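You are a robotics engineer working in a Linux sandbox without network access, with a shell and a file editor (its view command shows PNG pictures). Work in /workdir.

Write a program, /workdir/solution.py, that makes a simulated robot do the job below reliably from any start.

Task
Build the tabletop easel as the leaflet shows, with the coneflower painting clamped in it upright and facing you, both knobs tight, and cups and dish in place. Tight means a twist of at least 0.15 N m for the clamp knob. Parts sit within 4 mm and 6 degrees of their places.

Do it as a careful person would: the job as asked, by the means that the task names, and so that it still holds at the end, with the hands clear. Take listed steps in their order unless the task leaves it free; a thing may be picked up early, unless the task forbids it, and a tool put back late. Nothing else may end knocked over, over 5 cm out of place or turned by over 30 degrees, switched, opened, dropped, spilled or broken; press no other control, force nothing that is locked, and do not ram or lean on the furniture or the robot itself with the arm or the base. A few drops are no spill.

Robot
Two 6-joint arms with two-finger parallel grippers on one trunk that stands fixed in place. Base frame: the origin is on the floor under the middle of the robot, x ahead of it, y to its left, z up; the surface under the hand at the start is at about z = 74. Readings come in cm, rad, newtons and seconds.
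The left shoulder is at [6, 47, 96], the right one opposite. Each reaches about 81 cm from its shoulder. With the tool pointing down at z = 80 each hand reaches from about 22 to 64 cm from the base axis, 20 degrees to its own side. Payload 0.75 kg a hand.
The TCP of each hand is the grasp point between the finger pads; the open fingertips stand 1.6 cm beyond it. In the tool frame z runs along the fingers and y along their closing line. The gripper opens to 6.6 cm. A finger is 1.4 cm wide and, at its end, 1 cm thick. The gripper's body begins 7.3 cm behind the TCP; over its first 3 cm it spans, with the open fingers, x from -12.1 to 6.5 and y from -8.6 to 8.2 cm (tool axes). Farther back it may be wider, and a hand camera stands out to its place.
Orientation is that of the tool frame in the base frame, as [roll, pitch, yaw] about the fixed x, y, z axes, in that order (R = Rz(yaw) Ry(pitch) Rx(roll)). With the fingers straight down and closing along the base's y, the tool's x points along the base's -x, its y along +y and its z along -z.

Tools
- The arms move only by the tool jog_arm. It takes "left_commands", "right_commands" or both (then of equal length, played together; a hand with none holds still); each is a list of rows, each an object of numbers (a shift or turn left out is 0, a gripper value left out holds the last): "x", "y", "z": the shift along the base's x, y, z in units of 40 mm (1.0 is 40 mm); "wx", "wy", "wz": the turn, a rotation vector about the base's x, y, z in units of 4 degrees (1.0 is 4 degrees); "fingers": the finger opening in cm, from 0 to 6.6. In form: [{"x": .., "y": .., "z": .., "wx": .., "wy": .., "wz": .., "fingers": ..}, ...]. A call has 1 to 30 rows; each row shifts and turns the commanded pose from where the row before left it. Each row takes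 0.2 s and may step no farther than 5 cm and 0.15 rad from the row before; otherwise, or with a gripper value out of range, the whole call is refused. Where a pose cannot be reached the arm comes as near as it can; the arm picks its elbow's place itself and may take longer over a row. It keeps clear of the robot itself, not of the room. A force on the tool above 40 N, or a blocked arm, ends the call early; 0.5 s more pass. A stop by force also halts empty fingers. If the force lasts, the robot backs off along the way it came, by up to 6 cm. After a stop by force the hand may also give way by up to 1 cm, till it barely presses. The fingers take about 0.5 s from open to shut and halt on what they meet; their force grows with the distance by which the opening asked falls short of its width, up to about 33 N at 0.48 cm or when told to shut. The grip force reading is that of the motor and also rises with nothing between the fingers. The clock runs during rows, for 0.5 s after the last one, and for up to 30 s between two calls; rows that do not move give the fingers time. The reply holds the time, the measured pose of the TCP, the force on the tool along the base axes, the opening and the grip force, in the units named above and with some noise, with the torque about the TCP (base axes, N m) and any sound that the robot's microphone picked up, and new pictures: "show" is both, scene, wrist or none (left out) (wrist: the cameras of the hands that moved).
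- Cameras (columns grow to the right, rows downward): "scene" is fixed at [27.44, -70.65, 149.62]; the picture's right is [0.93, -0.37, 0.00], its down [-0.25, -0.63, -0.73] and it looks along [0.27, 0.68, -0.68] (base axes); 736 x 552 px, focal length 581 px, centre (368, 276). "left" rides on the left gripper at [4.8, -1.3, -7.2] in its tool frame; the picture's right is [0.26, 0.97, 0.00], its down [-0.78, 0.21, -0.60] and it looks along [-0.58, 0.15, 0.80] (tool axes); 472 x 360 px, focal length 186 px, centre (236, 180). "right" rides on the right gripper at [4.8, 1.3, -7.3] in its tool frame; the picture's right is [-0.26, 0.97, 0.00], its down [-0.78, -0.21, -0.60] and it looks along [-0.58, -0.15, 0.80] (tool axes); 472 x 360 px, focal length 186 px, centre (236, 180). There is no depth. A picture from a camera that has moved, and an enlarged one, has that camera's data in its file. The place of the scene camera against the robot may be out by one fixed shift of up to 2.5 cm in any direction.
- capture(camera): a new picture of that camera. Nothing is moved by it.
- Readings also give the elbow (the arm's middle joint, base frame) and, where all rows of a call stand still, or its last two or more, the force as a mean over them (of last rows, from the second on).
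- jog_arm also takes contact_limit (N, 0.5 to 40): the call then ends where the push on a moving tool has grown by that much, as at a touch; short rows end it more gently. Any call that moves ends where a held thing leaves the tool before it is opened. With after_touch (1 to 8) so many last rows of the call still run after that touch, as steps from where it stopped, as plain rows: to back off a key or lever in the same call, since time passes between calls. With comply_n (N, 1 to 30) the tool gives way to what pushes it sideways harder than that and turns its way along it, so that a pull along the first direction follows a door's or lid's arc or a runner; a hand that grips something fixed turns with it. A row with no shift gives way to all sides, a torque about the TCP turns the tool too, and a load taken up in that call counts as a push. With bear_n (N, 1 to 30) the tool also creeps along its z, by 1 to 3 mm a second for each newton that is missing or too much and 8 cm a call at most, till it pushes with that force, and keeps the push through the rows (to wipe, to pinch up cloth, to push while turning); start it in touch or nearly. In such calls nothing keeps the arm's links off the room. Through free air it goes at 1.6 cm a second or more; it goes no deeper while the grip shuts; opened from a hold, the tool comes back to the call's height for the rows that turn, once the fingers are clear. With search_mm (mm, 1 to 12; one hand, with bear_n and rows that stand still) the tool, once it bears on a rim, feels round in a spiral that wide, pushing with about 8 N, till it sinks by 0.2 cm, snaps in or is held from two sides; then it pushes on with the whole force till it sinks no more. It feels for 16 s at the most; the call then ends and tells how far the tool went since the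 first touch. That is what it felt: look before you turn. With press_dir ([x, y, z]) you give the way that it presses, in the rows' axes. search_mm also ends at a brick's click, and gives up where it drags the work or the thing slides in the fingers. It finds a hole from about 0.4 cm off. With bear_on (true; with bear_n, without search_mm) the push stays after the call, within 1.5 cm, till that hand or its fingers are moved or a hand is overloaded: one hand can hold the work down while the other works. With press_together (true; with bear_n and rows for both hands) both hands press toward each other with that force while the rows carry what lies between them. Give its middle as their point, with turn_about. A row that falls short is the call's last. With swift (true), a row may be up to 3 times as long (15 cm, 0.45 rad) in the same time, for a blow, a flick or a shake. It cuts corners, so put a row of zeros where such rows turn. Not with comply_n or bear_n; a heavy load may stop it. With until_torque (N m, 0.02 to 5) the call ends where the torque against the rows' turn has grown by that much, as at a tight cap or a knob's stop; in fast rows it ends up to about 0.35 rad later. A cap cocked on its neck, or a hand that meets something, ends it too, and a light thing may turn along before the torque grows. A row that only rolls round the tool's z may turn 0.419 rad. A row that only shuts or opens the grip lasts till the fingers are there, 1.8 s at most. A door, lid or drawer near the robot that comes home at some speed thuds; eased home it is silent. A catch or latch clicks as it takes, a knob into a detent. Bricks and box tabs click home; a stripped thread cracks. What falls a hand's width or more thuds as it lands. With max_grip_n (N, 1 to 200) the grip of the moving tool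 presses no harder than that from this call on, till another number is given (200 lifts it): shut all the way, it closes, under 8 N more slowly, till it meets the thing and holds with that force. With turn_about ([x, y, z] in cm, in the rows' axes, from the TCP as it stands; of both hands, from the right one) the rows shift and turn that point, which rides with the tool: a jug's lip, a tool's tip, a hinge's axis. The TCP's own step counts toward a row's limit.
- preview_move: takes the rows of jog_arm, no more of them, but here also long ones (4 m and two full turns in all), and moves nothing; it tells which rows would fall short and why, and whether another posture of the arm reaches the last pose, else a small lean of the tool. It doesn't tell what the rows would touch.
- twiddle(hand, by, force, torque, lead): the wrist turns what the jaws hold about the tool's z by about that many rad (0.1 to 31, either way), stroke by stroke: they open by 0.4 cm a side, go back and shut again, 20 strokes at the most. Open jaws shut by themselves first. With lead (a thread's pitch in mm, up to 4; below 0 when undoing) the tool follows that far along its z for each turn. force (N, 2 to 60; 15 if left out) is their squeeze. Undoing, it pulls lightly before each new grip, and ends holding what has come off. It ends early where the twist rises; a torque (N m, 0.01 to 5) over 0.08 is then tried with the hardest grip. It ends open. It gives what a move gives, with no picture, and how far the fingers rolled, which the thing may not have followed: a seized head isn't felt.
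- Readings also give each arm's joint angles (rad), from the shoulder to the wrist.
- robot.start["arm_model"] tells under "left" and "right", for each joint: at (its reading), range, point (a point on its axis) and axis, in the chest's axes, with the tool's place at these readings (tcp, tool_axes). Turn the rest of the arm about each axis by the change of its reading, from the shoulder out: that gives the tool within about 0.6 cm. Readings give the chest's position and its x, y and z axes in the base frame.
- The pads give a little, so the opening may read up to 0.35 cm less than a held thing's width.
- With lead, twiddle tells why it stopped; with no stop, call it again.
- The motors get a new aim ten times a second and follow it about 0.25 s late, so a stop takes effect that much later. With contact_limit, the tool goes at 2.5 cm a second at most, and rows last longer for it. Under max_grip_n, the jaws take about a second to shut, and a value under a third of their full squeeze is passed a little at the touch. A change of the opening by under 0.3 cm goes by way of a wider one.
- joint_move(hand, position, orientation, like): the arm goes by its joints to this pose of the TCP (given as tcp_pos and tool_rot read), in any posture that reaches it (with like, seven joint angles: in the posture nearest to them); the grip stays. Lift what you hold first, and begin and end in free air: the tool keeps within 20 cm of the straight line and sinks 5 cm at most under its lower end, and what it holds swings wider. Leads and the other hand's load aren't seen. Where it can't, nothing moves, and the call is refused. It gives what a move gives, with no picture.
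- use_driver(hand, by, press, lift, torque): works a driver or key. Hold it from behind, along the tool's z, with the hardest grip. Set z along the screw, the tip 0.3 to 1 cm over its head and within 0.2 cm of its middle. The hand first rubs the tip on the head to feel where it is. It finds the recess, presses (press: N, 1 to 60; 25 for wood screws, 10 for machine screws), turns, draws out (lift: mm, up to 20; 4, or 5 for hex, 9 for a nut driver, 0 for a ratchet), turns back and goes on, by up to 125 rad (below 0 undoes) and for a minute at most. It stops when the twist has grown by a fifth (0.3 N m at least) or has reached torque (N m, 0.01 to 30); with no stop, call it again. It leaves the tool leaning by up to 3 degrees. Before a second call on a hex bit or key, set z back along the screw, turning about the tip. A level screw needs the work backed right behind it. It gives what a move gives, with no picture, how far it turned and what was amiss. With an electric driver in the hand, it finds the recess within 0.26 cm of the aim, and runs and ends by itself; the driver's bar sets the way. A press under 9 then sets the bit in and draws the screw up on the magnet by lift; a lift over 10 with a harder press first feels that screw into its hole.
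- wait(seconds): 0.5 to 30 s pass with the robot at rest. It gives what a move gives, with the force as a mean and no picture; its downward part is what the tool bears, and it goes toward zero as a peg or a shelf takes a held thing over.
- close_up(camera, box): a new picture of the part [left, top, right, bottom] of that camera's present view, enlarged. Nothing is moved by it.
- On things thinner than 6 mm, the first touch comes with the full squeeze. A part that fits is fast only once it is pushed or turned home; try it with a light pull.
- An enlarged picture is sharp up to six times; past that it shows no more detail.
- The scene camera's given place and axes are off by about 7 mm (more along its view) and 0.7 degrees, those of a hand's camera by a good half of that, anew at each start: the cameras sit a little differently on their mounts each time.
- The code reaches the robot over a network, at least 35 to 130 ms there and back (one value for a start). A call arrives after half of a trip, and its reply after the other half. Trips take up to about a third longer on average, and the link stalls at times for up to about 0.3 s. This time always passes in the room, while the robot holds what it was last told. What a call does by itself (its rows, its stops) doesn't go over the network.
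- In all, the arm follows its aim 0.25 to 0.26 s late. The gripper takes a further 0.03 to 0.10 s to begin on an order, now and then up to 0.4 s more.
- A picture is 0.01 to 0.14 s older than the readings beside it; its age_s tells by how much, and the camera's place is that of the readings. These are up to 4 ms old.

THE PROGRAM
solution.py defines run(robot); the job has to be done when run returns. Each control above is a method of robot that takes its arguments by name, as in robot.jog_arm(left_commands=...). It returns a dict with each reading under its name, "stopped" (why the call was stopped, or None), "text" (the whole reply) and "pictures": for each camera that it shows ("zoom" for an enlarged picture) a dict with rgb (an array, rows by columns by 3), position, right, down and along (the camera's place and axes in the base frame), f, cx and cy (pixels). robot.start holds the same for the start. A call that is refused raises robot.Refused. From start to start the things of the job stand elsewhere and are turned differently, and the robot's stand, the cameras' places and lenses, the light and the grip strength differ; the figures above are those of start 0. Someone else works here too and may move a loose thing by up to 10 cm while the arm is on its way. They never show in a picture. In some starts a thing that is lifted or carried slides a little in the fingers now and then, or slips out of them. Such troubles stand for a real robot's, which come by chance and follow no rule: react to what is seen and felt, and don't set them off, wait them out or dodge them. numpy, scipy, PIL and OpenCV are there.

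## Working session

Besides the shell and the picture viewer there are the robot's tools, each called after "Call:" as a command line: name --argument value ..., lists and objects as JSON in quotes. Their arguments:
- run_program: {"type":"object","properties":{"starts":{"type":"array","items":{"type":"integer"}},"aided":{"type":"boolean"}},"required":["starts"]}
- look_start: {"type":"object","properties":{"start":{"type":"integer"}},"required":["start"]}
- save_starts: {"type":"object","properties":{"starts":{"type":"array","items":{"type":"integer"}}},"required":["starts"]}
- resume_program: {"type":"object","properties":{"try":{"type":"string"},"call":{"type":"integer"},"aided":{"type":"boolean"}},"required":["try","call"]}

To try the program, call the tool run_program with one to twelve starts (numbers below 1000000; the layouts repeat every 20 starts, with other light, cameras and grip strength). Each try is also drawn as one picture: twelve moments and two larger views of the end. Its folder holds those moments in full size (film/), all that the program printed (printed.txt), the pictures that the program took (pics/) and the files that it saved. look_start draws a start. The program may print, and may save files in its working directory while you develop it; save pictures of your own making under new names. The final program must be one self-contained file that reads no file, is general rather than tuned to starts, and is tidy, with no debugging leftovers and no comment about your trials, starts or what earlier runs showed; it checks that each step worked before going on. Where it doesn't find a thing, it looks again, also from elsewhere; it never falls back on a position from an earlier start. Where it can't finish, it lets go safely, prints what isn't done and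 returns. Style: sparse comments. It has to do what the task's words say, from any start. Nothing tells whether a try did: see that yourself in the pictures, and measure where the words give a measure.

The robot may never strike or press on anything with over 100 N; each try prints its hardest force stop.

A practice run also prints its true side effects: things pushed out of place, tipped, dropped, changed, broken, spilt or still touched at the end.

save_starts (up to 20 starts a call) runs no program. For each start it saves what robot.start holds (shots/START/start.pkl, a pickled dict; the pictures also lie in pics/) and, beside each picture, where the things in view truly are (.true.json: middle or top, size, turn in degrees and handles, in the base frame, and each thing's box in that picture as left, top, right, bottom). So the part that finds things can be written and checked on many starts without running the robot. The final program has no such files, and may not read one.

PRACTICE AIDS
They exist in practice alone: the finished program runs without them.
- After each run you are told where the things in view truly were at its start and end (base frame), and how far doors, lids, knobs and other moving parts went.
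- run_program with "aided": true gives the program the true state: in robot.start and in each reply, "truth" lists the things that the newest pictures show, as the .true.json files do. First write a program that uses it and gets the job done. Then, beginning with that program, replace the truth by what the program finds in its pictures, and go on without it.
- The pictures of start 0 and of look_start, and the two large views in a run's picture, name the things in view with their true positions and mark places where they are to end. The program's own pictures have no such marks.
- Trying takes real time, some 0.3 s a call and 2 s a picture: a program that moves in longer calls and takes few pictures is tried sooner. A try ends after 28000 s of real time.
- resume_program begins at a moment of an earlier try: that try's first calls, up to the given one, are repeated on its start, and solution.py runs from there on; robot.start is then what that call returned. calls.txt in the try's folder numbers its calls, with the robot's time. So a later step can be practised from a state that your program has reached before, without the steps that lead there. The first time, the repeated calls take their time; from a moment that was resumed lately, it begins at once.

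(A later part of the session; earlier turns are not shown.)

```bash
cd /workdir; sed -n 1,400p src/g_handling.py
```

```text
# ---------------------------------------------------------------- ways to hold the parts

STEPS = (-6.5, -4, -2, 0, 2, 4, 6.5)
SPINS = turn(Z, np.arange(0, 360, 15))
# For each grip: the point between the pads, the line that they close along, and the width.
GRIPS = {
    'base': [(apply(FRAME, (0, s * SPAN, SOCKET - 2.4)), Y, 3.57) for s in SIDES],
    'upright': [((0, 0, z), axis, width) for z in range(6, 23, 3) for axis, width in ((Y, 1.98), (X, 1.38))],
    'peg': [((0, 0, 0.85), Y, 1.4), ((0, 0, -1.2), Y, 0.57), ((0, 0, -0.25), Z, 3.5)],
    'ledge': [((-1.05, y, 0.9), X, 5.1) for y in STEPS] + [((-1.75, y, 1.14), Z, 2.28) for y in STEPS],
    'painting': [((0, s * 7.2, z), X, 0.4) for s in SIDES for z in (1.5, 3.5, 5.5, 7.5, 9.5)]
    + [((0, y, z), X, 0.4) for y in np.arange(-6, 7, 1.5) for z in (0.8, 10.2)],
    'clamp': [((-0.2, y, 0.85), X, 3.4) for y in STEPS] + [((0.3, y, 0.8), Z, 1.6) for y in STEPS],
    'rail': [((0, y, 0.72), X, 2.4) for y in STEPS] + [((0, y, 0.6), Z, 1.2) for y in STEPS[1:-1]],
    'knob': [((0, 0, 1.05), Y, 2.68), ((0.3, 0, 0.8), Z, 1.6)],
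    'cup': [((0, 0, 2.5), Y, 4.2), ((0, 2.02, 2.9), Y, 0.15)],
    'dish': [((0, y, 1.3), X, 4.4) for y in (-2, 0, 2)] + [((0, 3.15, 1.5), Y, 0.3), ((2.05, 0, 1.5), X, 0.3)],
}
OFF_CENTRE = {'upright': 0.14, 'ledge': 0.3, 'painting': 0.12, 'clamp': 0.3, 'rail': 0.35}
WIDER, LOOSE, SHALLOW = 1.6, 0.8, 0.3
# Stages of tilting the painting up with the lower finger: its tilt, the fingers' slant, and how far the fingertip
# is led past the edge, along the painting and level. The finger gets under an edge that juts out, or else pries
# up an edge that lies flat by pressing the painting against a stop, and slips under it once it stands steeply.
JUTTING = np.array([(0, 47, -0.6, 0), (0, 47, 0.5, 0.6), (4, 46, 0.5, 1.1), (12, 43, 0.5, 1.5), (25, 42, 0.5, 1.9),
                    (38, 46, 0.5, 2), (50, 54, 0.9, 2), (58, 60, 1.5, 2), (60, 64, 2, 2)])
PRYING = np.array([(0, 78, -0.5, 0), (0, 78, 1, 0), (16, 76, 0.8, 0), (33, 68, 0.8, 0), (50, 56, 0.8, 0),
                   (66, 41, 0.8, 0), (78, 24, 1, 0), (72, 45, 2, 0), (62, 66, 2, 0)])
SCOOP_GAP, TILT_GAP, NUDGE = 6.2, 2.8, 2.6


class Holds:
    """Poses G of the tool in a part's frame, by kind of hold and by the part's symmetries."""

    def __init__(self, name, G, width, cost, spun=True):
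        self.name, self.width, self.cost = name, np.asarray(width, float), np.asarray(cost, float)
        self.G = SPINS[::24 if not spun else 1 if name in ROUND else 12 if name in TWOFOLD else 24] @ G[:, None]

    def only(self, some):
        return Holds(self.name, self.G[some, 0], self.width[some], self.cost[some])

    def askew(self, T, shoulders):
        """Some holds from above on a part that lies at T, turned off square about the vertical and raised a little."""
        poses = (T @ self.G).reshape(-1, 4, 4)
        some = np.flatnonzero((poses[:, 2, 2] < -0.3) & (np.abs(poses[:, 2, 1]) < 0.3))
        stretch = np.min([norm(apply(poses[some], -20 * Z) - shoulder, axis=1) for shoulder in shoulders], 0)
        some = np.union1d(some[np.argsort(stretch)[:200]], RANDOM.permutation(some)[:400])
        degrees, lifts = box((-32, -16, 0, 16, 32), (0, 0.25), (0,)).T[:2, :, None]
        pads, kinds = apply(poses[some], PAD), some // self.G.shape[1]
        G = inv(T) @ shift(z=lifts) @ pose(pads) @ turn(Z, degrees) @ pose(-pads) @ poses[some]
        width, cost = self.width[kinds] + 2 * np.tan(np.abs(degrees) * DEG), self.cost[kinds] + np.abs(degrees) / 8 + 3 * lifts
        return Holds(self.name, G.reshape(-1, 4, 4), width.ravel(), cost.ravel(), False)

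    def rate(self, arm, tracks, extra, bodies):
        """Arm.reach for a track from each pose, by hold and symmetry."""
        cost, q = arm.reach(tracks, np.repeat(np.minimum(self.width + extra, OPEN), self.G.shape[1]), bodies, 0.05)
        return cost.reshape(self.G.shape[:2]), q[:, 0].reshape(*self.G.shape[:2], 6)


@functools.cache
def all_holds(name, degrees=15):
    shape, rows = SHAPES[name], []
    points = shape.P[np.unique(shape.P // min(0.7, shape.radius / 6), axis=0, return_index=True)[1]]
    for point, axis, width in GRIPS[name]:
        turns = (turn(Y, np.arange(0, 360, degrees))[:, None] @ SPINS[::12]).reshape(-1, 4, 4)
        poses = pose(point, facing(np.roll(axis, 1), axis)) @ turns @ pose(-PAD)
        local = apply(inv(poses), points)
        room = [solid.depth(local) - 0.7 for solid in gripper_shape(1).solids + gripper_shape(-1).solids]
        room += [solid.depth(local - (0, s * (width / 2 + 0.15), 0)) for s in SIDES for solid in FINGERS[s].solids]
        cost = OFF_CENTRE.get(name, 0.06) * norm(point - shape.centre) + (name == 'cup' and width < 1)
        rows += [(G @ shift(z=-back), width, cost + 3 * back) for G in poses[np.min(room, (0, 2)) > 0] for back in (0, SHALLOW)]
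    return Holds(name, *map(np.array, zip(*rows)))


def cheapest(cost, most):
    return np.argsort(cost)[:min(np.isfinite(cost).sum(), most)]


def leaning(way, degrees):
    """Downward directions that lean along a level way by these angles."""
    return np.outer(np.sin(degrees * DEG), way) - np.outer(np.cos(degrees * DEG), Z)


def lies_flat(part, T):
    return part.name == 'painting' and abs(T[2, 0]) > 0.8 and not part.held


def scoop(T, G, ground):
    """For holds G on a painting that lies at T: the tracks of the slanted tool that bring its lower finger under the
    edge, the fingers' opening, and how far they then reach under; 0 where there is no way."""
    pad, way = apply(G, PAD), G[:, :3, 2]
    inset = np.min(((8, 5.5) + np.sign(way[:, 1:]) * (pad[:, 1:] - (0, 5.5))) / (np.abs(way[:, 1:]) + 1e-9), 1)
    edge, ahead, across = apply(T, pad - way * inset[:, None]), unit(way @ T[:3, :3].T * (1, 1, 0)), (T @ G)[:, :3, 0]
    floor = np.max([ground.height(edge + a * ahead + b * across) for a in (-1.5, 0, 1, 1.7) for b in (-1.1, 1.1)], 0)
    room = np.minimum(edge[:, 2] - 0.2 - 0.7 * np.abs(across[:, 2]) - floor, 1.5)
    length, slacks = np.abs(way[:, 1:]) @ (16, 11), np.arange(0.1, 0.9, 0.1)
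    beyond = [edge + (length + slacks[:, None])[..., None] * ahead + b * across for b in (-2.5, 2.5)]
    stopped = np.min([ground.height(points) for points in beyond], 0) > edge[:, 2] + 0.5
    square = (np.abs(way).max(1) > 0.99) & (abs(T[2, 0]) > 0.998) & (norm(np.cross(pad - (0, 0, 5.5), way), axis=1) < 2.1)
    high, flat = room > 1.3, room < 0.5
    under = np.where(high, (room - 0.89) / 0.45, 1.7 * square * ((room > 0.95) | flat & stopped.any(0))) * (inset < 1)
    stages = np.where(flat[:, None, None], PRYING, JUTTING)
    stages[flat, 1:, 3] = slacks[stopped.argmax(0)][flat, None]
    stages[high] = (0, 27, -0.7, 0)
    stages[high, 1:, 2] = 0.89 * under[high, None] + 0.6
    tilt, slant, past, surplus = (stages * (DEG, DEG, 1, 1)).transpose(2, 0, 1)[..., None]
    ahead, radius, gap = ahead[:, None], length[:, None, None] - past, np.where(high, SCOOP_GAP, TILT_GAP)
    tips = edge[:, None] + (radius + past + surplus - radius * np.cos(tilt)) * ahead
    tips += Z * (radius * np.sin(tilt) - 0.2 + (tilt == 0) * (np.cos(slant) - room[:, None, None]))
    R = facing(np.cos(slant) * ahead - np.sin(slant) * Z, (T @ G)[:, None, :3, 1])
    return pose(tips, R) @ shift(y=np.sign(R[..., 2, 1]) * gap[:, None] / 2, z=-1.6), gap, under


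def overlap(part):
    """How far the fingertips reach onto the painting that they hold."""
    return np.min((8, 5.5) - np.abs(apply(inv(part.local), 1.6 * Z)[1:] - (0, 5.5)))


class Place:
    """Where a part goes. It goes down its own z for depth once its mouths meet the bodies in sight, entering
    by one of the entries: tracks of poses against that of the first touch."""

    last = 0.0

    def __init__(self, where, depth, sight, mouths=((0, 0, 0),), entries=shift(z=np.array([(0.25, -0.7)])), above=2.0):
        self.where, self.depth, self.sight, self.entries = where, depth, sight, entries
        self.mouths, self.above = np.array(mouths, float), above

    def pose(self, out=0.0):
        return self.where() @ shift(z=out)

    def track(self):
        return self.pose(np.r_[self.depth + self.above, np.linspace(self.depth, self.last, 2 + int(self.depth / 3))])


class Recess(Place):
    """A place into which a part sinks the last bit by its own weight."""

    last = 0.25


class Thread(Place):
    """A place that a part is screwed down into."""

    def track(self):
        return self.pose(self.depth + np.array((self.above, 0, 0, 0))) @ turn(Z, np.array((0, 0, -30, -60)))


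class Spot:
    """A pose in which a part can be set down."""

    def __init__(self, T):
        self.T, self.mouths = T, np.zeros((0, 3))

    def track(self):
        return shift(z=np.array((3, 0))) @ self.T


# ---------------------------------------------------------------- planning a part's way

class Planner(Bench):
    def holder(self, part):
        return next((arm for arm in self.arms if arm.held is part), None)

    def scenery(self, part):
        return self.fixed + [p for p in self.parts if p is not part and not p.held]

    def approaches(self, arm, part, holds, T=None, more=()):
        """Costs and joint angles, by hold and symmetry, of picking the part up."""
        T, G = part.T if T is None else T, holds.G.reshape(-1, 4, 4)
        poses, extra, toil = (T @ G)[:, None], WIDER, 0
        if lies_flat(part, T):
            poses, gap, under = scoop(T, G, self.ground())
            poses[under == 0] = np.nan
            poses, extra, toil = shift(z=0.1) @ poses, gap - 0.4, np.where(gap == TILT_GAP, 2, 2.5 * (1.3 - under))[:, None]
        tracks = np.concatenate([poses[:, :1] @ shift(z=np.array((-7, -3))), poses, shift(z=3) @ poses[:, -1:]], 1)
        cost, q = holds.rate(arm, tracks, extra, self.scenery(part) + list(more))
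        return cost + 0.08 * np.nan_to_num(norm((q - arm.q) * PACE, axis=-1)) + toil, q

    def ease(self, part, T=None, more=()):
        """The least cost of picking the part up."""
        holds, picks = self.beginnings(part, T, more)
        return min(np.min(cost + holds.cost[:, None]) for cost, _ in picks.values())

    def steering(self, part, poses, holds):
        """The cost, arm, hold, width and joint angles with which the part is best gripped and led through the poses."""
        T, options = poses @ holds.G.reshape(-1, 1, 4, 4), []
        tracks = np.concatenate([T[:, :1] @ shift(z=np.array((-6, -3))), T, T[:, -1:] @ shift(z=-5)], 1)
        for arm in self.arms:
            cost, q = holds.rate(arm, tracks, WIDER, self.scenery(part))
            cost += holds.cost[:, None]
            k = np.unravel_index(cost.argmin(), cost.shape)
            options.append((cost[k], arm, holds.G[k], holds.width[k[0]], q[k]))
        return min(options, key=first)

    def deliveries(self, arm, part, holds, place):
        """Costs and joint angles, by hold and symmetry, of putting the part in its place and drawing back."""
        T = place.track() @ holds.G.reshape(-1, 1, 4, 4)
        cost, q = holds.rate(arm, np.concatenate([T, T[:, -1:] @ shift(z=np.array((-2, -5)))], 1), LOOSE, self.scenery(part))
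        seen = apply(inv(holds.G @ arm.camera.local), place.mouths)
        unseen = np.any(np.abs(seen[..., :2] + (0, 0.35) * seen[..., 2:]) > (1.1, 0.45) * seen[..., 2:], -1)
        return cost + 1.5 * unseen.sum(-1) / max(len(place.mouths), 1) + holds.cost[:, None], q

    def crowding(self, arm, G, width, holds):
        """The cost of each hold for the other hand while this one has the hold G."""
        bodies = [Body('hand', body.shape, G @ shift(y=s * (width + LOOSE) / 2))
                  for body, s in zip([arm.hand] + arm.fingers, (0, 1, -1))]
        balls = arm.other.hand_balls(np.minimum(holds.width + WIDER, OPEN))[:, None]
        room = clearance(apply(holds.G, balls[..., :3]), balls[..., 3], bodies)
        return np.where(room > 0.5, 1 / np.maximum(room, 0.5), np.inf)

    def meeting(self, part, giver, given, taken, width):
        """The cost and both arms' joint angles for a handover from the hold given to the hold taken."""
        R = Rotation.random(1500, RANDOM).as_matrix()
        T = pose(RANDOM.uniform((24, -16, 82), (46, 16, 104), (1500, 3)), R) @ pose(-part.shape.centre)
        bodies = self.scenery(part)
        T = T[self.room_of(part, T, bodies) > 2.5]
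        backs = shift(z=np.array((0, -3, -6)))
        mine, q = giver.reach((T @ given)[:, None] @ backs, width[0] + LOOSE, bodies, 1.5)
        T, mine, q = T[mine < np.inf], mine[mine < np.inf], q[mine < np.inf]
        theirs, r = giver.other.reach((T @ taken)[:, None] @ backs, width[1] + WIDER, bodies, 1.5)
        cost = mine + theirs + 0.08 * (apply(T, part.shape.centre)[:, 2] - 82)
        for i in cheapest(cost, 8):
            if min(giver.other.room(r[i], width[1] + WIDER, giver.bodies_at(q[i, 0], width[0])).min(),
                   giver.room(q[i], width[0] + LOOSE, giver.other.bodies_at(r[i, 0], width[1])).min()) > 0.3:
                return cost[i], q[i, 0], r[i, 2]
        return np.inf, None, None

    def handovers(self, part, firsts, starts, ends, twice):
        """Options that go on with a handover: their cost, the first arm, its hold, and what it does next."""
        holds, pairs, options = all_holds(part.name), [], []
        for arm, start in starts.items():
            onward = ends[arm.other]
            for k in cheapest(ends[arm], 6 * twice):
                back = self.crowding(arm, holds.G[k, 0], holds.width[k], holds).min(1)
                onward = np.minimum(onward, ends[arm][k] + back + holds.cost + 8)
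            some = cheapest(onward, 120)
            seconds = holds.only(some)
            for k in cheapest(start + firsts.cost, 24 * (len(some) > 0)):
                cost = (start[k] + firsts.cost[k] + onward[some, None]
                        + self.crowding(arm, firsts.G[k, 0], firsts.width[k], seconds))
                pairs += [(cost[i].min(), arm, k, seconds.G[i, cost[i].argmin()], seconds.width[i])
                          for i in cheapest(cost.min(1), 12 if part.held else 2)]
        for cost, arm, k, G, width in sorted(pairs, key=first)[:24]:
            if cost + 5 < min(options, key=first, default=[np.inf])[0]:
                extra, *angles = self.meeting(part, arm, firsts.G[k, 0], G, (firsts.width[k], width))
                options.append((cost + extra + 2, arm, k, (G, width, *angles)))
        return options

    def spots(self, part):
        """Poses in which the part could lie free of all else, on either side of the easel."""
        grid, radius = box(np.arange(-18, 14, 1.5), np.arange(-54, 54.1, 1.5), (0,)), part.shape.radius
        inside = np.min((16.5, 42) - np.abs(grid[:, :2]), 1)
        grid[:, 2] = (TABLE_Z - BOARD_Z) * (inside < 0)
        grid = apply(self.board.T, grid[(np.abs(inside) > min(radius + 0.5, 5)) & (grid[:, 0] - radius > -19)])
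        others = [b for b in self.scenery(part) + [self.outline] if b not in (self.board, self.table)]
        room = clearance(grid[:, None] + Z, radius, others, 5)
        cost = norm(np.abs(grid[:, :2]) - (40, 22), axis=1) / 8 + np.where(room > 0.5, 6 / (np.abs(room) + 0.1), np.inf)
        ups = np.unique(UPS[part.name], axis=0)
        if not part.held:
            ups = ups[[np.argmax(ups @ part.T[2, :3])]]
        for side in SIDES:
            for point in grid[cheapest(np.where(grid[:, 1] * side > 0, cost, np.inf), 1)]:
                for up in ups:
                    for R in (SPINS[::24 if part.name in ROUND and up[2] else 3] @ pose(R=swing(up, Z)))[:, :3, :3]:
                        lowest = (part.shape.corners @ R.T)[:, 2].min()
                        yield Spot(pose(point - (R @ part.shape.centre) * (1, 1, 0) - lowest * Z, R))

    def stagings(self, part, firsts, starts, ends):
        """Options that go on by setting the part down where it can be taken better."""
        holds, options = all_holds(part.name), []
        for spot in self.spots(part):
            puts = []
            for arm, start in starts.items():
                some = cheapest(start + firsts.cost, 40)
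                cost = start[some] + self.deliveries(arm, part, firsts.only(some), spot)[0].min(1)
                puts += [(cost[i], arm, some[i]) for i in cheapest(cost, 1)]
            if puts:
                onward = 30 - 5 * (spot.T[2, :3] @ UPS[part.name][0])
                for arm, end in ends.items():
                    some = cheapest(end, 30)
                    again = self.approaches(arm, part, holds.only(some), spot.T, [self.outline])[0].min(1)
                    onward = np.min(np.r_[onward, again + end[some]])
                cost, arm, k = min(puts, key=first)
                options.append((cost + onward + 4, arm, k, spot))
        return options

    def beginnings(self, part, T=None, more=()):
        """The holds that there are to begin with, and for each arm their costs and joint angles."""
        arm, holds = self.holder(part), all_holds(part.name)
        if arm:
            return Holds(part.name, inv(part.local)[None], [arm.width], [0]), {arm: (np.zeros((1, 1)), arm.q[None, None])}
        picks = {arm: self.approaches(arm, part, holds, T, more) for arm in self.arms}
        if min(cost.min() for cost, _ in picks.values()) == np.inf and part.name != 'painting':
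            holds = all_holds(part.name, 5).askew(part.T if T is None else T, [arm.shoulder.T[:3, 3] for arm in self.arms])
            picks = {arm: self.approaches(arm, part, holds, T, more) for arm in self.arms}
        return holds, picks

    def push_tracks(self, part, T, way, length, ground):
        """Kinds of track on which the fingertips push a part from T that far along the ground, with their opening.
        The painting is so thin that they stand on the ground behind it and push by opening."""
        across, corners, centre = np.cross(Z, way), apply(T, part.shape.corners), apply(T, part.shape.centre)
        along = (corners - centre) @ way
        rear, top = centre + along.min() * way, corners[along < along.min() + 0.5, 2].max()

        def tracks(R, ends, height, lead):
            tips = box((-0.7, 0.7), (0,), (1.6,)) @ R.swapaxes(1, 2)
            toes = lead * np.outer((tips @ way).max(1), way) + np.outer(tips[..., 2].min(1), Z)
            T = pose(ends * (1, 1, 0) + height * Z - toes[:, None] - (1 - lead) * R[:, None, :, 2] * (1.6, 1.6, 0), R[:, None])
            return np.concatenate([T[:, :1] @ shift(z=-6), T, T[:, -1:] @ shift(z=-5)], 1)

        def floor(start, end, half):
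            return ground.height(rear + np.linspace(start * way, end * way, 20)[:, None] + np.outer((-half, 0, half), across)).max()

        if part.name == 'painting':
            height, span = floor(-3.2 - length, 0.3 + length, 1), np.ptp(corners[along < along.min() + 0.5, 2])
            if height + 0.3 < top - (span - 0.4) / 2 < height + 1.9:
                R = np.concatenate([facing(leaning(across, np.arange(-30, 31, 10)), s * way) for s in SIDES])
                yield tracks(R, rear[None] - 1.5 * way, height + 0.1, 0), 2 * length + 1
            return
        gap = np.clip(np.ptp(corners @ across) / 2 - 2, 0, 3)
        height = floor(-2.4, length + 0.5, gap / 2 + 1.3) + 0.35
        if height + 0.3 < top:
            R = np.concatenate([facing(leaning(way, np.arange(-45, 46, 15)), s * across) for s in SIDES])
            yield tracks(R, rear + np.outer((-1, length), way), height, 1), gap
        if part.name == 'dish' and T[2, 2] > 0.8:
            outs = [unit((centre - arm.shoulder.T[:3, 3]) * (1, 1, 0)) for arm in self.arms]
            R = np.concatenate([facing(leaning(out, np.arange(30, 56, 5)), np.cross(Z, out)) for out in outs])
            yield tracks(R, centre + np.outer((0, length + 1), way), centre[2] + 0.15, 0), 0

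    def push_options(self, part, T, way, length, ground):
        """The cost, arm, track, opening and joint angles of each way to push a part from T."""
        for tracks, gap in self.push_tracks(part, T, way, length, ground):
            for arm in self.arms:
                cost, q = arm.reach(tracks, gap, self.scenery(part), 0.05)
                cost += 2 * (1 + tracks[:, 0, 2, 2])
                if cost.min() < np.inf:
                    yield cost.min(), arm, tracks[cost.argmin()], gap, q[cost.argmin(), 0]

    def room_of(self, part, T, bodies):
        balls = part.shape.balls()
        return clearance(apply(T, balls[:, :3]), balls[:, 3], bodies)

    def course(self, part, way, ground):
        """How far a part that is pushed that way has gone, and its pose, step by step till something stops it.
        A painting that meets the board's side turns square to it."""
        T, flat = part.T, part.name == 'painting'
        for length in np.arange(1, 16 if flat else 7) * NUDGE / 2:
            moved = pose(NUDGE / 2 * way) @ T
            (rested,), _ = ground.rest(PATTERNS[part.name], apply(moved, part.shape.centre)[None], moved[None, :3, :3])
            if any(self.room_of(part, moved, [body]) < min(0.3, self.room_of(part, part.T, [body]) - 0.1) for body in (self.rests, self.base)):
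                return
            if (rested - moved)[2, 3] > 0.45:
                corners, out = apply(T, part.shape.corners), -np.sign(way[1]) * self.board.T[:3, 1]
                if flat and way @ out < -0.7:
                    lead = corners[np.argmin(corners @ out)]
                    squared = pose(lead - out * ((lead - self.board.T[:3, 3]) @ out - 42), swing(way, -out)) @ pose(-lead) @ T
                    yield length - NUDGE / 2 + max(apply(squared - T, part.shape.centre) @ way, 0) + 0.3, squared
                return
            level = ground.level(part.name, rested)
            T = rested if level is None else level
            yield length, T

    def pushes(self, part):
        """Options for pushing a part towards where it can be picked up: cost, arm, track, opening, angles, pose after it."""
        ground, flat = self.ground(), part.name == 'painting'
        loose = [p for p in self.parts if p is not part and not p.placed and p is not self.base]
        havens = apply(self.board.T, box((4,), (-50, 50), (0,)) if flat else box((0,), (-24, 24), (0,)))
        axes = [unit(a * (1, 1, 0)) for a in part.T[:3, :3].T if abs(a[2]) < 0.5]

        def away(T):
            return norm((apply(T, part.shape.centre) - havens)[:, :2], axis=1).min()

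        for way in [s * axis for axis in ((self.board.T @ SPINS[:12:3])[:, :3, 0] if part.name in ROUND + ('dish',) else axes)
                    for s in SIDES]:
            bumps, options = 0, []
            for step, (length, T) in enumerate(self.course(part, way, ground)):
                if not flat or step < 2:
                    first_leg = min(length, NUDGE) if flat else length
                    options, goal = list(self.push_options(part, part.T, way, first_leg, ground)), blend(part.T, T, np.array([first_leg / length]))[0]
                elif step % 2 == 0 and not any(self.push_options(part, last, way, NUDGE / 2, ground)):
                    break
                last, bumps = T, bumps + (self.room_of(part, T, loose) < 0.2)
                steady = ground.level(part.name, T, 1.2 if flat else -0.1) is not None
                worth = 30 + away(T) if away(T) < away(part.T) - 0.5 else np.inf
                if options and (steady or not flat):
                    worth = min(worth, self.ease(part, T) + 3 * (not steady))
                for cost, *option in options:
                    yield cost + worth + (0.3 if flat else 0.1) * length + bumps, *option, goal

    def plan(self, part, place, aside=False):
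        """The cheapest way to go on: the first arm, its hold and joint angles, and a handover, a spot or None."""
        holds, (firsts, picks) = all_holds(part.name), self.beginnings(part)
        starts = {arm: cost.min(1) for arm, (cost, _) in picks.items()}
        ends = {arm: self.deliveries(arm, part, firsts, place)[0].min(1) for arm in starts}
        options = [(np.inf if aside else np.min(starts[arm] + ends[arm]), arm, np.argmin(starts[arm] + ends[arm]), None)
                   for arm in starts]
        if min(options, key=first)[0] > 9:
            if firsts is not holds:
```

```bash
cd /workdir; sed -n 400,780p src/g_handling.py
```

```text
            if firsts is not holds:
                ends = {arm: self.deliveries(arm, part, holds, place)[0].min(1) for arm in self.arms}
            if part.name in OFF_CENTRE and not aside:
                options += self.handovers(part, firsts, starts, ends, False)
            if min(options, key=first)[0] > 16 and part.name != 'painting':
                options += self.stagings(part, firsts, starts, ends)
            if min(options, key=first)[0] > 25 and not aside:
                options += self.handovers(part, firsts, starts, ends, True)
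        log('PLAN',part.name,[('%.1f'%o[0],o[1].name[0],type(o[3]).__name__) for o in sorted(options,key=first)[:3]]) #DEV
        cost, arm, k, then = min(options, key=first)
        if cost == np.inf:
            raise Mishap('no way was found to bring the %s to its place' % part.name)
        j = picks[arm][0][k].argmin()
        return arm, firsts.G[k, j], firsts.width[k], picks[arm][1][k, j], then


# ---------------------------------------------------------------- picking, handing over and putting in

class Hands(Planner):
    def fetch(self, part, place, aside=False):
        """Gets the part into a hand that can put it in its place and returns that arm; or just sets it aside."""
        for _ in range(9):
            if part.held and part.name == 'painting' and overlap(part) < 0.6:
                self.deepen(self.holder(part), part)
            arm, G, width, q, then = self.plan(part, place, aside)
            log('   hold',arm.name,apply(G,PAD),'z',G[:3,2],'y',G[:3,1],'q',q) #DEV
            if not part.held:
                self.pick(arm, part, G, width, q)
            elif then is None:
                return arm
            elif isinstance(then, Spot):
                self.set_down(arm, part, then)
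                if aside:
                    return None
            else:
                self.hand_over(arm, part, *then)
        raise Mishap('the %s could not be taken hold of' % part.name)

    def views(self, arms, points):
        """Enlarged views of the points from the scene's camera and these arms', if they show any of them."""
        return [self.snap(arm, points) for arm in arms + [None] if self.shows(arm, points, self.parts) > 0.1]

    def look_at(self, arms, part):
        """Sharpens the pose of a part that a hand is near."""
        views = self.views(arms, part.corners)
        self.unsettle(part, 0.1)
        if not self.fit(views, [part], 0.55):
            raise Mishap('the %s is not where it was' % part.name)

    def square(self, part, T):
        """Of the part's poses that look alike, takes the one that is turned like T."""
        degrees = heading(inv(T) @ part.T)
        if part.name in ROUND + TWOFOLD + ('upright',):
            self.belief.reframe(part, turn(Z, -degrees if part.name in ROUND else 180 * round(degrees / 180)))

    def identify(self, arm, part):
        """Makes sure from close by how the part lies, or finds where it has gone. True if it is as was thought."""
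        wide, T = self.snap(arm), part.T
        self.orient(wide, [part])
        views = self.views([arm], part.corners + RANDOM.normal(size=part.corners.shape) * 0.4)
        part.found = False
        if not (self.adopt(part, [(T, 1)], views) and self.borne_out(views, part) > 0.7):
            part.found = False
            self.seek([part], views + [wide], T)
        if not part.found:
            raise Mishap('the %s has gone' % part.name)
        self.square(part, T)
        return norm(part.centre - apply(T, part.shape.centre)) < 0.6 and apart(T, part.T)[1] < 10

    def inspect(self, part):
        """Has the nearer hand's camera look at a part."""
        arm = min(self.arms, key=lambda arm: (arm.held is not None, -arm.side * part.centre[1]))
        self.park(arm.other)
        way = unit(part.centre - arm.shoulder.T[:3, 3]) - 0.6 * Z
        self.travel(arm, self.vantage(arm, part.corners, 17 + part.shape.radius, way, 45), OPEN)
        self.identify(arm, part)

    def take_stock(self, lost=()):
        """Surveys the table, and looks from close by for parts that are no longer found."""
        known = self.parts + list(lost)
        self.survey()
        for part in known:
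            if not part.found:
                with contextlib.suppress(Mishap):
                    self.inspect(part)

    def gauge_easel(self):
        """Measures anew where the easel stands, for it slides easily; False if it can't be made out."""
        standing = [p for p in self.parts if p.placed]
        points = np.vstack([p.corners for p in standing])
        views = [self.snap(None, points)] + [self.snap(arm) for arm in self.arms if self.shows(arm, points, standing) > 0.3]
        before, results = self.belief.save(), []
        for cm in (0.15, 0.8, 3):
            self.unsettle(self.base, cm)
            share = fit(self.belief, views, [self.rests] + standing[::-1], self.blockers(), 0)[0]
            results.append((share - 0.02 * cm, self.belief.save()))
            self.belief.restore(before)
            if share > 0.72:
                break
        share, best = max(results, key=first)
        if share > 0.5:
            self.belief.restore(best)
        log('   EASEL',*['%.2f'%r[0] for r in results],(inv(self.board.T)@self.base.T)[:2,3],'%.1f'%heading(inv(self.board.T)@self.base.T)) #DEV
        return share > 0.5

    def shove(self, part):
        cost, arm, track, gap, q, goal = min(self.pushes(part), key=first, default=[np.inf] * 6)
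        if cost == np.inf:
            raise Mishap('the %s can be neither gripped nor pushed' % part.name)
        log('SHOVE',part.name,'%.1f'%cost,arm.name,'%.1f'%gap,apply(inv(self.board.T),[part.centre,apply(goal,part.shape.centre)]).ravel()) #DEV
        self.park(arm.other)
        self.travel(arm, q, gap)
        T = part.T
        if self.identify(arm, part):
            track = pose((part.centre - apply(T, part.shape.centre)) * (1, 1, 0)) @ track
            if part.name == 'painting':
                arm.slide(shift(z=1.5) @ track[1], fingers=0)
                arm.touch_down(shift(z=-0.1) @ track[1])
                arm.grip(gap)
                arm.grip(gap - 1)
                arm.draw_back(6)
            else:
                arm.slide(shift(z=1) @ track[1])
                arm.settle(track[1], 0.15, PAD)
                arm.slide(track[2], 0.5)
                arm.draw_back(5, pose(0.4 * unit((track[1] - track[2])[:3, 3]) + 0.5 * Z))
            part.local = goal
            self.identify(arm, part)
            log('   shoved to',apply(inv(self.board.T),part.centre),part.T[2,:3]) #DEV

    def scoop_up(self, arm, part, G):
        """Brings the lower finger under the lying painting; returns how far."""
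        arm.slide(scoop(part.T, G[None], self.ground())[0][0, 0] @ shift(z=-2.6), 2)
        self.look_at([arm], part)
        (track,), (gap,), (under,) = scoop(part.T, G[None], self.ground())
        if gap == TILT_GAP:
            arm.touch_down(track[0])
            arm.slide(shift(z=-0.1) @ track[1], 0.4, pressing=True)
            for k in range(2,len(track)): self.peep(arm,track[k-1]); arm.slide(track[k],0.8,pressing=True) #DEV
            self.peep(arm,track[-1]) #DEV
            arm.slide(track[-1:], 0.8)
        else:
            arm.settle(shift(z=0.3) @ track[0], 0.13, PAD)
            arm.slide(shift(z=-0.1) @ track[:2], 0.5)
        return under

    def peep(self,arm,T): #DEV
        tip=lambda T:apply(T,(0,-np.sign(T[2,1])*TILT_GAP/2,1.6)); self.snap(arm,tip(arm.T)+box(*[(-2,2)]*3)) #DEV
        log('   peep slant %.0f'%(np.arcsin(-arm.T[2,2])/DEG),'off',tip(arm.T)-tip(T),arm.force) #DEV

    def close_on(self, arm, part, G, width):
        under = self.scoop_up(arm, part, G) if lies_flat(part, part.T) else None
        if under is None:
            arm.slide(part.T @ G @ shift(z=-2.6), 2)
            self.look_at([arm], part)
            arm.settle(part.T @ G @ shift(z=-2.2), 0.2, PAD, arm.T[:3, 2])
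            arm.slide(part.T @ G, 1)
            arm.settle(part.T @ G, 0.13, PAD, tries=3)
            log('   closing, off by',apply(inv(part.T@G)@arm.T,PAD)-PAD,arm.force) #DEV
        arm.grip(0)
        log('   gap %.2f for %.2f'%(arm.gap,width)) #DEV
        if not 0.3 * width - 0.05 < arm.gap < width + 0.35:
            arm.grip(width + WIDER)
            arm.draw_back()
            raise Mishap('the %s was not gripped' % part.name)
        self.belief.attach(part, arm.hand)
        expected = part.local @ G
        centred = shift(y=-apply(expected, PAD)[1]) @ pose(PAD, swing(expected[:3, 1], Y)) @ pose(-PAD) @ part.local
        arm.held, arm.width, arm.other.held = part, arm.gap + 0.1, None
        part.local, part.level = centred if under is None else shift(z=1.5 - under) @ inv(G), False
        self.unsettle(part, 0.15 if under is None else 0.5)

    def let_go(self, arm, parent=None, back=5):
        if arm.held:
            self.belief.attach(arm.held, parent)
        arm.held = None
        arm.grip(arm.width + LOOSE)
        arm.draw_back(back)

    def pick(self, arm, part, G, width, q):
        self.park(arm.other)
        self.travel(arm, q, scoop(part.T, G[None], self.ground())[1][0] if lies_flat(part, part.T) else width + WIDER)
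        if self.identify(arm, part):
            self.close_on(arm, part, G, width)
            arm.slide(shift(z=max(3, BOARD_Z + 2 - part.corners[:, 2].min())) @ arm.T, 1)
            self.check_hold(arm)

    def deepen(self, arm, part):
        """Stands the painting on its far edge and slides the fingers farther onto it."""
        way = inv(part.local)[:3, 2]
        R = turn(Z, RANDOM.uniform(0, 360, 400))[:, :3, :3] @ swing(np.sign(way) * (np.abs(way) == np.abs(way).max()), -Z)
        places = apply(arm.T, PAD) + RANDOM.normal(size=(400, 3)) * (5, 5, 0)
        T, wobble = self.ground().rest(PATTERNS[part.name], places, R)
        room = self.room_of(part, T, [body for body in self.scenery(part) if body not in (self.board, self.table)])
        cost, q = arm.reach(shift(z=np.array((3, 0, -1.2))) @ (T @ inv(part.local))[:, None], 1, self.obstacles(arm), 1)
        cost += np.where((wobble < 0.1) & (room > 1.5), 0.3 * np.nan_to_num(norm((q[:, 0] - arm.q) * PACE, axis=1)), np.inf)
        if cost.min() < np.inf:
            self.travel(arm, q[cost.argmin(), 0])
            self.orient(self.snap(arm))
            self.check_hold(arm)
            T, lacking = T[cost.argmin()], 1.3 - overlap(part)
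            arm.settle(shift(z=0.5) @ T @ inv(part.local), 0.25)
            self.carry(arm, shift(z=-0.7) @ T)
            arm.grip(0.9)
            self.carry(arm, shift(z=-lacking) @ T)
            arm.target = None
            arm.grip(0)
            part.local = inv(arm.T) @ shift(z=(T - part.T)[2, 3]) @ part.T
            self.unsettle(part, 0.3)
            arm.slide(shift(z=3) @ arm.T, 1)
            self.check_hold(arm)
            log('   deepened to %.2f'%overlap(part),arm.gap) #DEV

    def seize(self, part, poses, holds):
        """Grips a part where it is, so that it can be led through the poses; returns the arm, or None if there is no way."""
        cost, arm, G, width, q = self.steering(part, poses, holds)
        if cost < np.inf:
            self.park(arm.other)
            self.travel(arm, q, width + WIDER)
            self.close_on(arm, part, G, width)
            return arm

    def check_hold(self, arm):
        if not self.gauge_hold(arm):
            raise Mishap('the %s is not in the hand as it should be' % arm.held.name)

    def gauge_hold(self, arm):
        """Finds how the part sits in the fingers; False if it can't be made out."""
        part, views, local = arm.held, self.views([arm], arm.held.corners), arm.held.local
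        self.unsettle(part, 0.1)
        if self.fit(views, [part], 0.62):
            return True
        views = self.views([arm], apply(arm.T, PAD + box(*[(-1, 1)] * 3) * (part.shape.radius + 1)))
        before, results = self.belief.save(), []
        for axis, degrees in [(Y, a) for a in (0, -20, 20, -45, 45, -75, 75)] + [(axis, a) for axis in (X, Z) for a in (-18, 18)]:
            part.local = turn(axis, degrees, PAD) @ local
            self.unsettle(part, 0.6)
            self.fit(views, [part], 0.3)
            results.append((self.borne_out(views, part), self.belief.save()))
            self.belief.restore(before)
        share, best = max(results, key=first)
        log('   rehold',*['%.2f'%r[0] for r in results]) #DEV
        if share > 0.58:
            self.belief.restore(best)
        return share > 0.58

    def hand_over(self, giver, part, G, width, q, r):
        taker = giver.other
        log('   to',apply(G,PAD),'z',G[:3,2],'y',G[:3,1]) #DEV
        self.park(taker)
        self.travel(giver, q)
        self.check_hold(giver)
        self.travel(taker, r, width + WIDER)
        self.look_at([taker], part)
        self.close_on(taker, part, G, width)
        self.let_go(giver, back=6)
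        self.park(giver)
        self.check_hold(taker)

    def carry(self, arm, poses, step=0.5, **limits):
        """Moves the held part through these poses, pressing on what is in its way."""
        arm.slide(poses @ inv(arm.held.local), step, pressing=True, **limits)

    def bring(self, arm, part, place):
        """Brings the part to the beginning of its way in."""
        holds = Holds(part.name, inv(part.local)[None], [arm.width], [0])
        cost, q = self.deliveries(arm, part, holds, place)
        self.belief.reframe(part, inv(holds.G[0, cost.argmin()] @ part.local))
        self.unsettle(part, 0.05)
        self.travel(arm, q[0, cost.argmin()])

    def set_down(self, arm, part, spot):
        self.bring(arm, part, spot)
        self.gauge_hold(arm)
        arm.settle(shift(z=0.6) @ spot.T @ inv(part.local), 0.25)
        self.carry(arm, shift(z=-0.3) @ spot.T)
        self.let_go(arm)
        self.identify(arm, part)

    def sight(self, part, place):
        """Measures how the held part lies against its place."""
        views = []
        for mouth in place.mouths:
            ends = np.array([apply(part.T, mouth), apply(place.pose(place.depth), mouth)])
            views += self.views(self.arms, (ends[:, None] + box(*[(-1.4, 1.4)] * 3)).reshape(-1, 3))
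        self.unsettle(part, 0.03)
        for body in place.sight:
            self.unsettle(body, 0.02)
        if not self.match_up(views, part, place):
            raise Mishap('the %s and its place do not look as they should' % part.name)
        log('   sight',len(views),'off',*[apply(inv(place.pose(place.depth))@part.T,m)-m for m in place.mouths],rotvec(inv(place.pose())@part.T)/DEG) #DEV

    def match_up(self, views, part, place):
        """Fits a part and its place to the views, if need be allowing for them having shifted."""
        before = self.belief.save()
        if self.fit(views, place.sight + [part], 0.55):
            match = np.concatenate([matches(views, body, self.blockers()) for body in place.sight])
            if len(match) < 60 or match.mean() > 0.58:
                return True
            log('   place share %.2f'%match.mean(),len(match)) #DEV
        self.belief.restore(before)
        self.gauge_easel()
        if part.held:
            self.check_hold(self.holder(part))
        for body in {part, *place.sight}:
            self.unsettle(body, 0.25)
        return self.fit(views, place.sight + [part], 0.5)

    def short(self, part, place):
        """How far the part is from home."""
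        return np.mean((apply(inv(place.pose()) @ part.T, place.mouths) - place.mouths)[:, 2])

    def engaged(self, part, place, within=0.45):
        """Whether the part is in its place or on the last of its way there."""
        local, middle = inv(place.pose()) @ part.T, place.mouths.mean(0)
        square = 1 if part.name in ROUND else abs(local[0, 0]) if part.name in TWOFOLD + ('upright',) else local[0, 0]
        return (norm((apply(local, middle) - middle)[:2]) < within and min(square, local[2, 2]) > np.cos(within / 2)
                and -0.6 < self.short(part, place) < place.depth + within - 0.4)

    def watch(self, arm, place):
        """Brings the arm's camera to where it sees a part meet its place."""
        points = apply(place.pose(place.depth), (place.mouths[:, None] + box((-1.5, 1.5), (-1.5, 1.5), (0.3,))).reshape(-1, 3))
        way = unit(points.mean(0) - arm.shoulder.T[:3, 3] + (0, 0, -10))
        with contextlib.suppress(Mishap):
            self.travel(arm, self.vantage(arm, points, 19 + np.ptp(place.mouths[:, 1]) / 2, way, 50), OPEN)

    def line_up(self, arm, part, place, start):
        for lift, within in ((0.4, 0.15), (0.08, 0.07)):
            T = place.pose(place.depth + lift) @ start @ inv(part.local)
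            arm.settle(T, within, apply(part.local, place.mouths.mean(0)), part.T[:3, 2] * (lift > 0.2))
            self.sight(part, place)

    def enter(self, arm, part, place):
        tracks = place.pose(place.depth) @ place.entries @ inv(part.local)
        cost = arm.reach(tracks, arm.width, self.obstacles(arm), -0.1)[0] * RANDOM.uniform(1, 1.3, len(tracks))
        entry = place.entries[cost.argmin()]
        self.line_up(arm, part, place, entry[0])
        self.carry(arm, place.pose(place.depth) @ entry[1:])
        if place.pose()[2, 2] < 0.5:
            self.unsettle(self.base, 0.2)
            self.sight(part, place)
        log('   entered to %.2f'%(place.depth-self.short(part,place)),(inv(place.pose())@part.T)[:2,3],arm.force) #DEV
        return self.short(part, place) < place.depth + entry[-1, 2, 3] / 2

    def press_home(self, arm, part, place):
        """Slides the part home by stages, rocking it where it sticks."""
        for _ in range(8 + int(place.depth)):
            short = self.short(part, place)
            out = max(short - (1.3 if short > place.depth - 1.5 else 3), -0.5)
            self.carry(arm, place.pose(out), 0.5 if out < 1 else 1)
            left = self.short(part, place)
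            log('   push to %.2f: %.2f'%(out,left),(inv(place.pose())@part.T)[:2,3],arm.force) #DEV
            if left < 0.15:
                return
            if left > max(out, 0) + 0.7 or short - left < 0.1:
                self.carry(arm, place.pose(left))
                self.check_hold(arm)
                self.sight(part, place)
                left = self.short(part, place)
                if left < 0.15:
                    return
                rocking = turn(np.array((X, Y, -X, -Y)), 2, place.mouths.mean(0))
                self.carry(arm, place.pose(left - 0.6) @ np.concatenate([rocking, [EYE]]))
        raise Mishap('the %s sticks' % part.name)

    def put_in(self, arm, part, place):
        for _ in range(8):
            if self.enter(arm, part, place):
                return
            self.carry(arm, place.pose(place.depth + 0.7))
            arm.target = None
        raise Mishap('the %s does not go in' % part.name)

    def release(self, arm, part, place):
        self.let_go(arm, self.base)
        self.unsettle(part, 0.15)
        if not self.match_up(self.views(self.arms, part.corners), part, place):
            raise Mishap('the %s did not stay in its place' % part.name)
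        log('   REST',part.name,offset(inv(place.pose())@part.T)*(1,1,1,57,57,57)) #DEV
```

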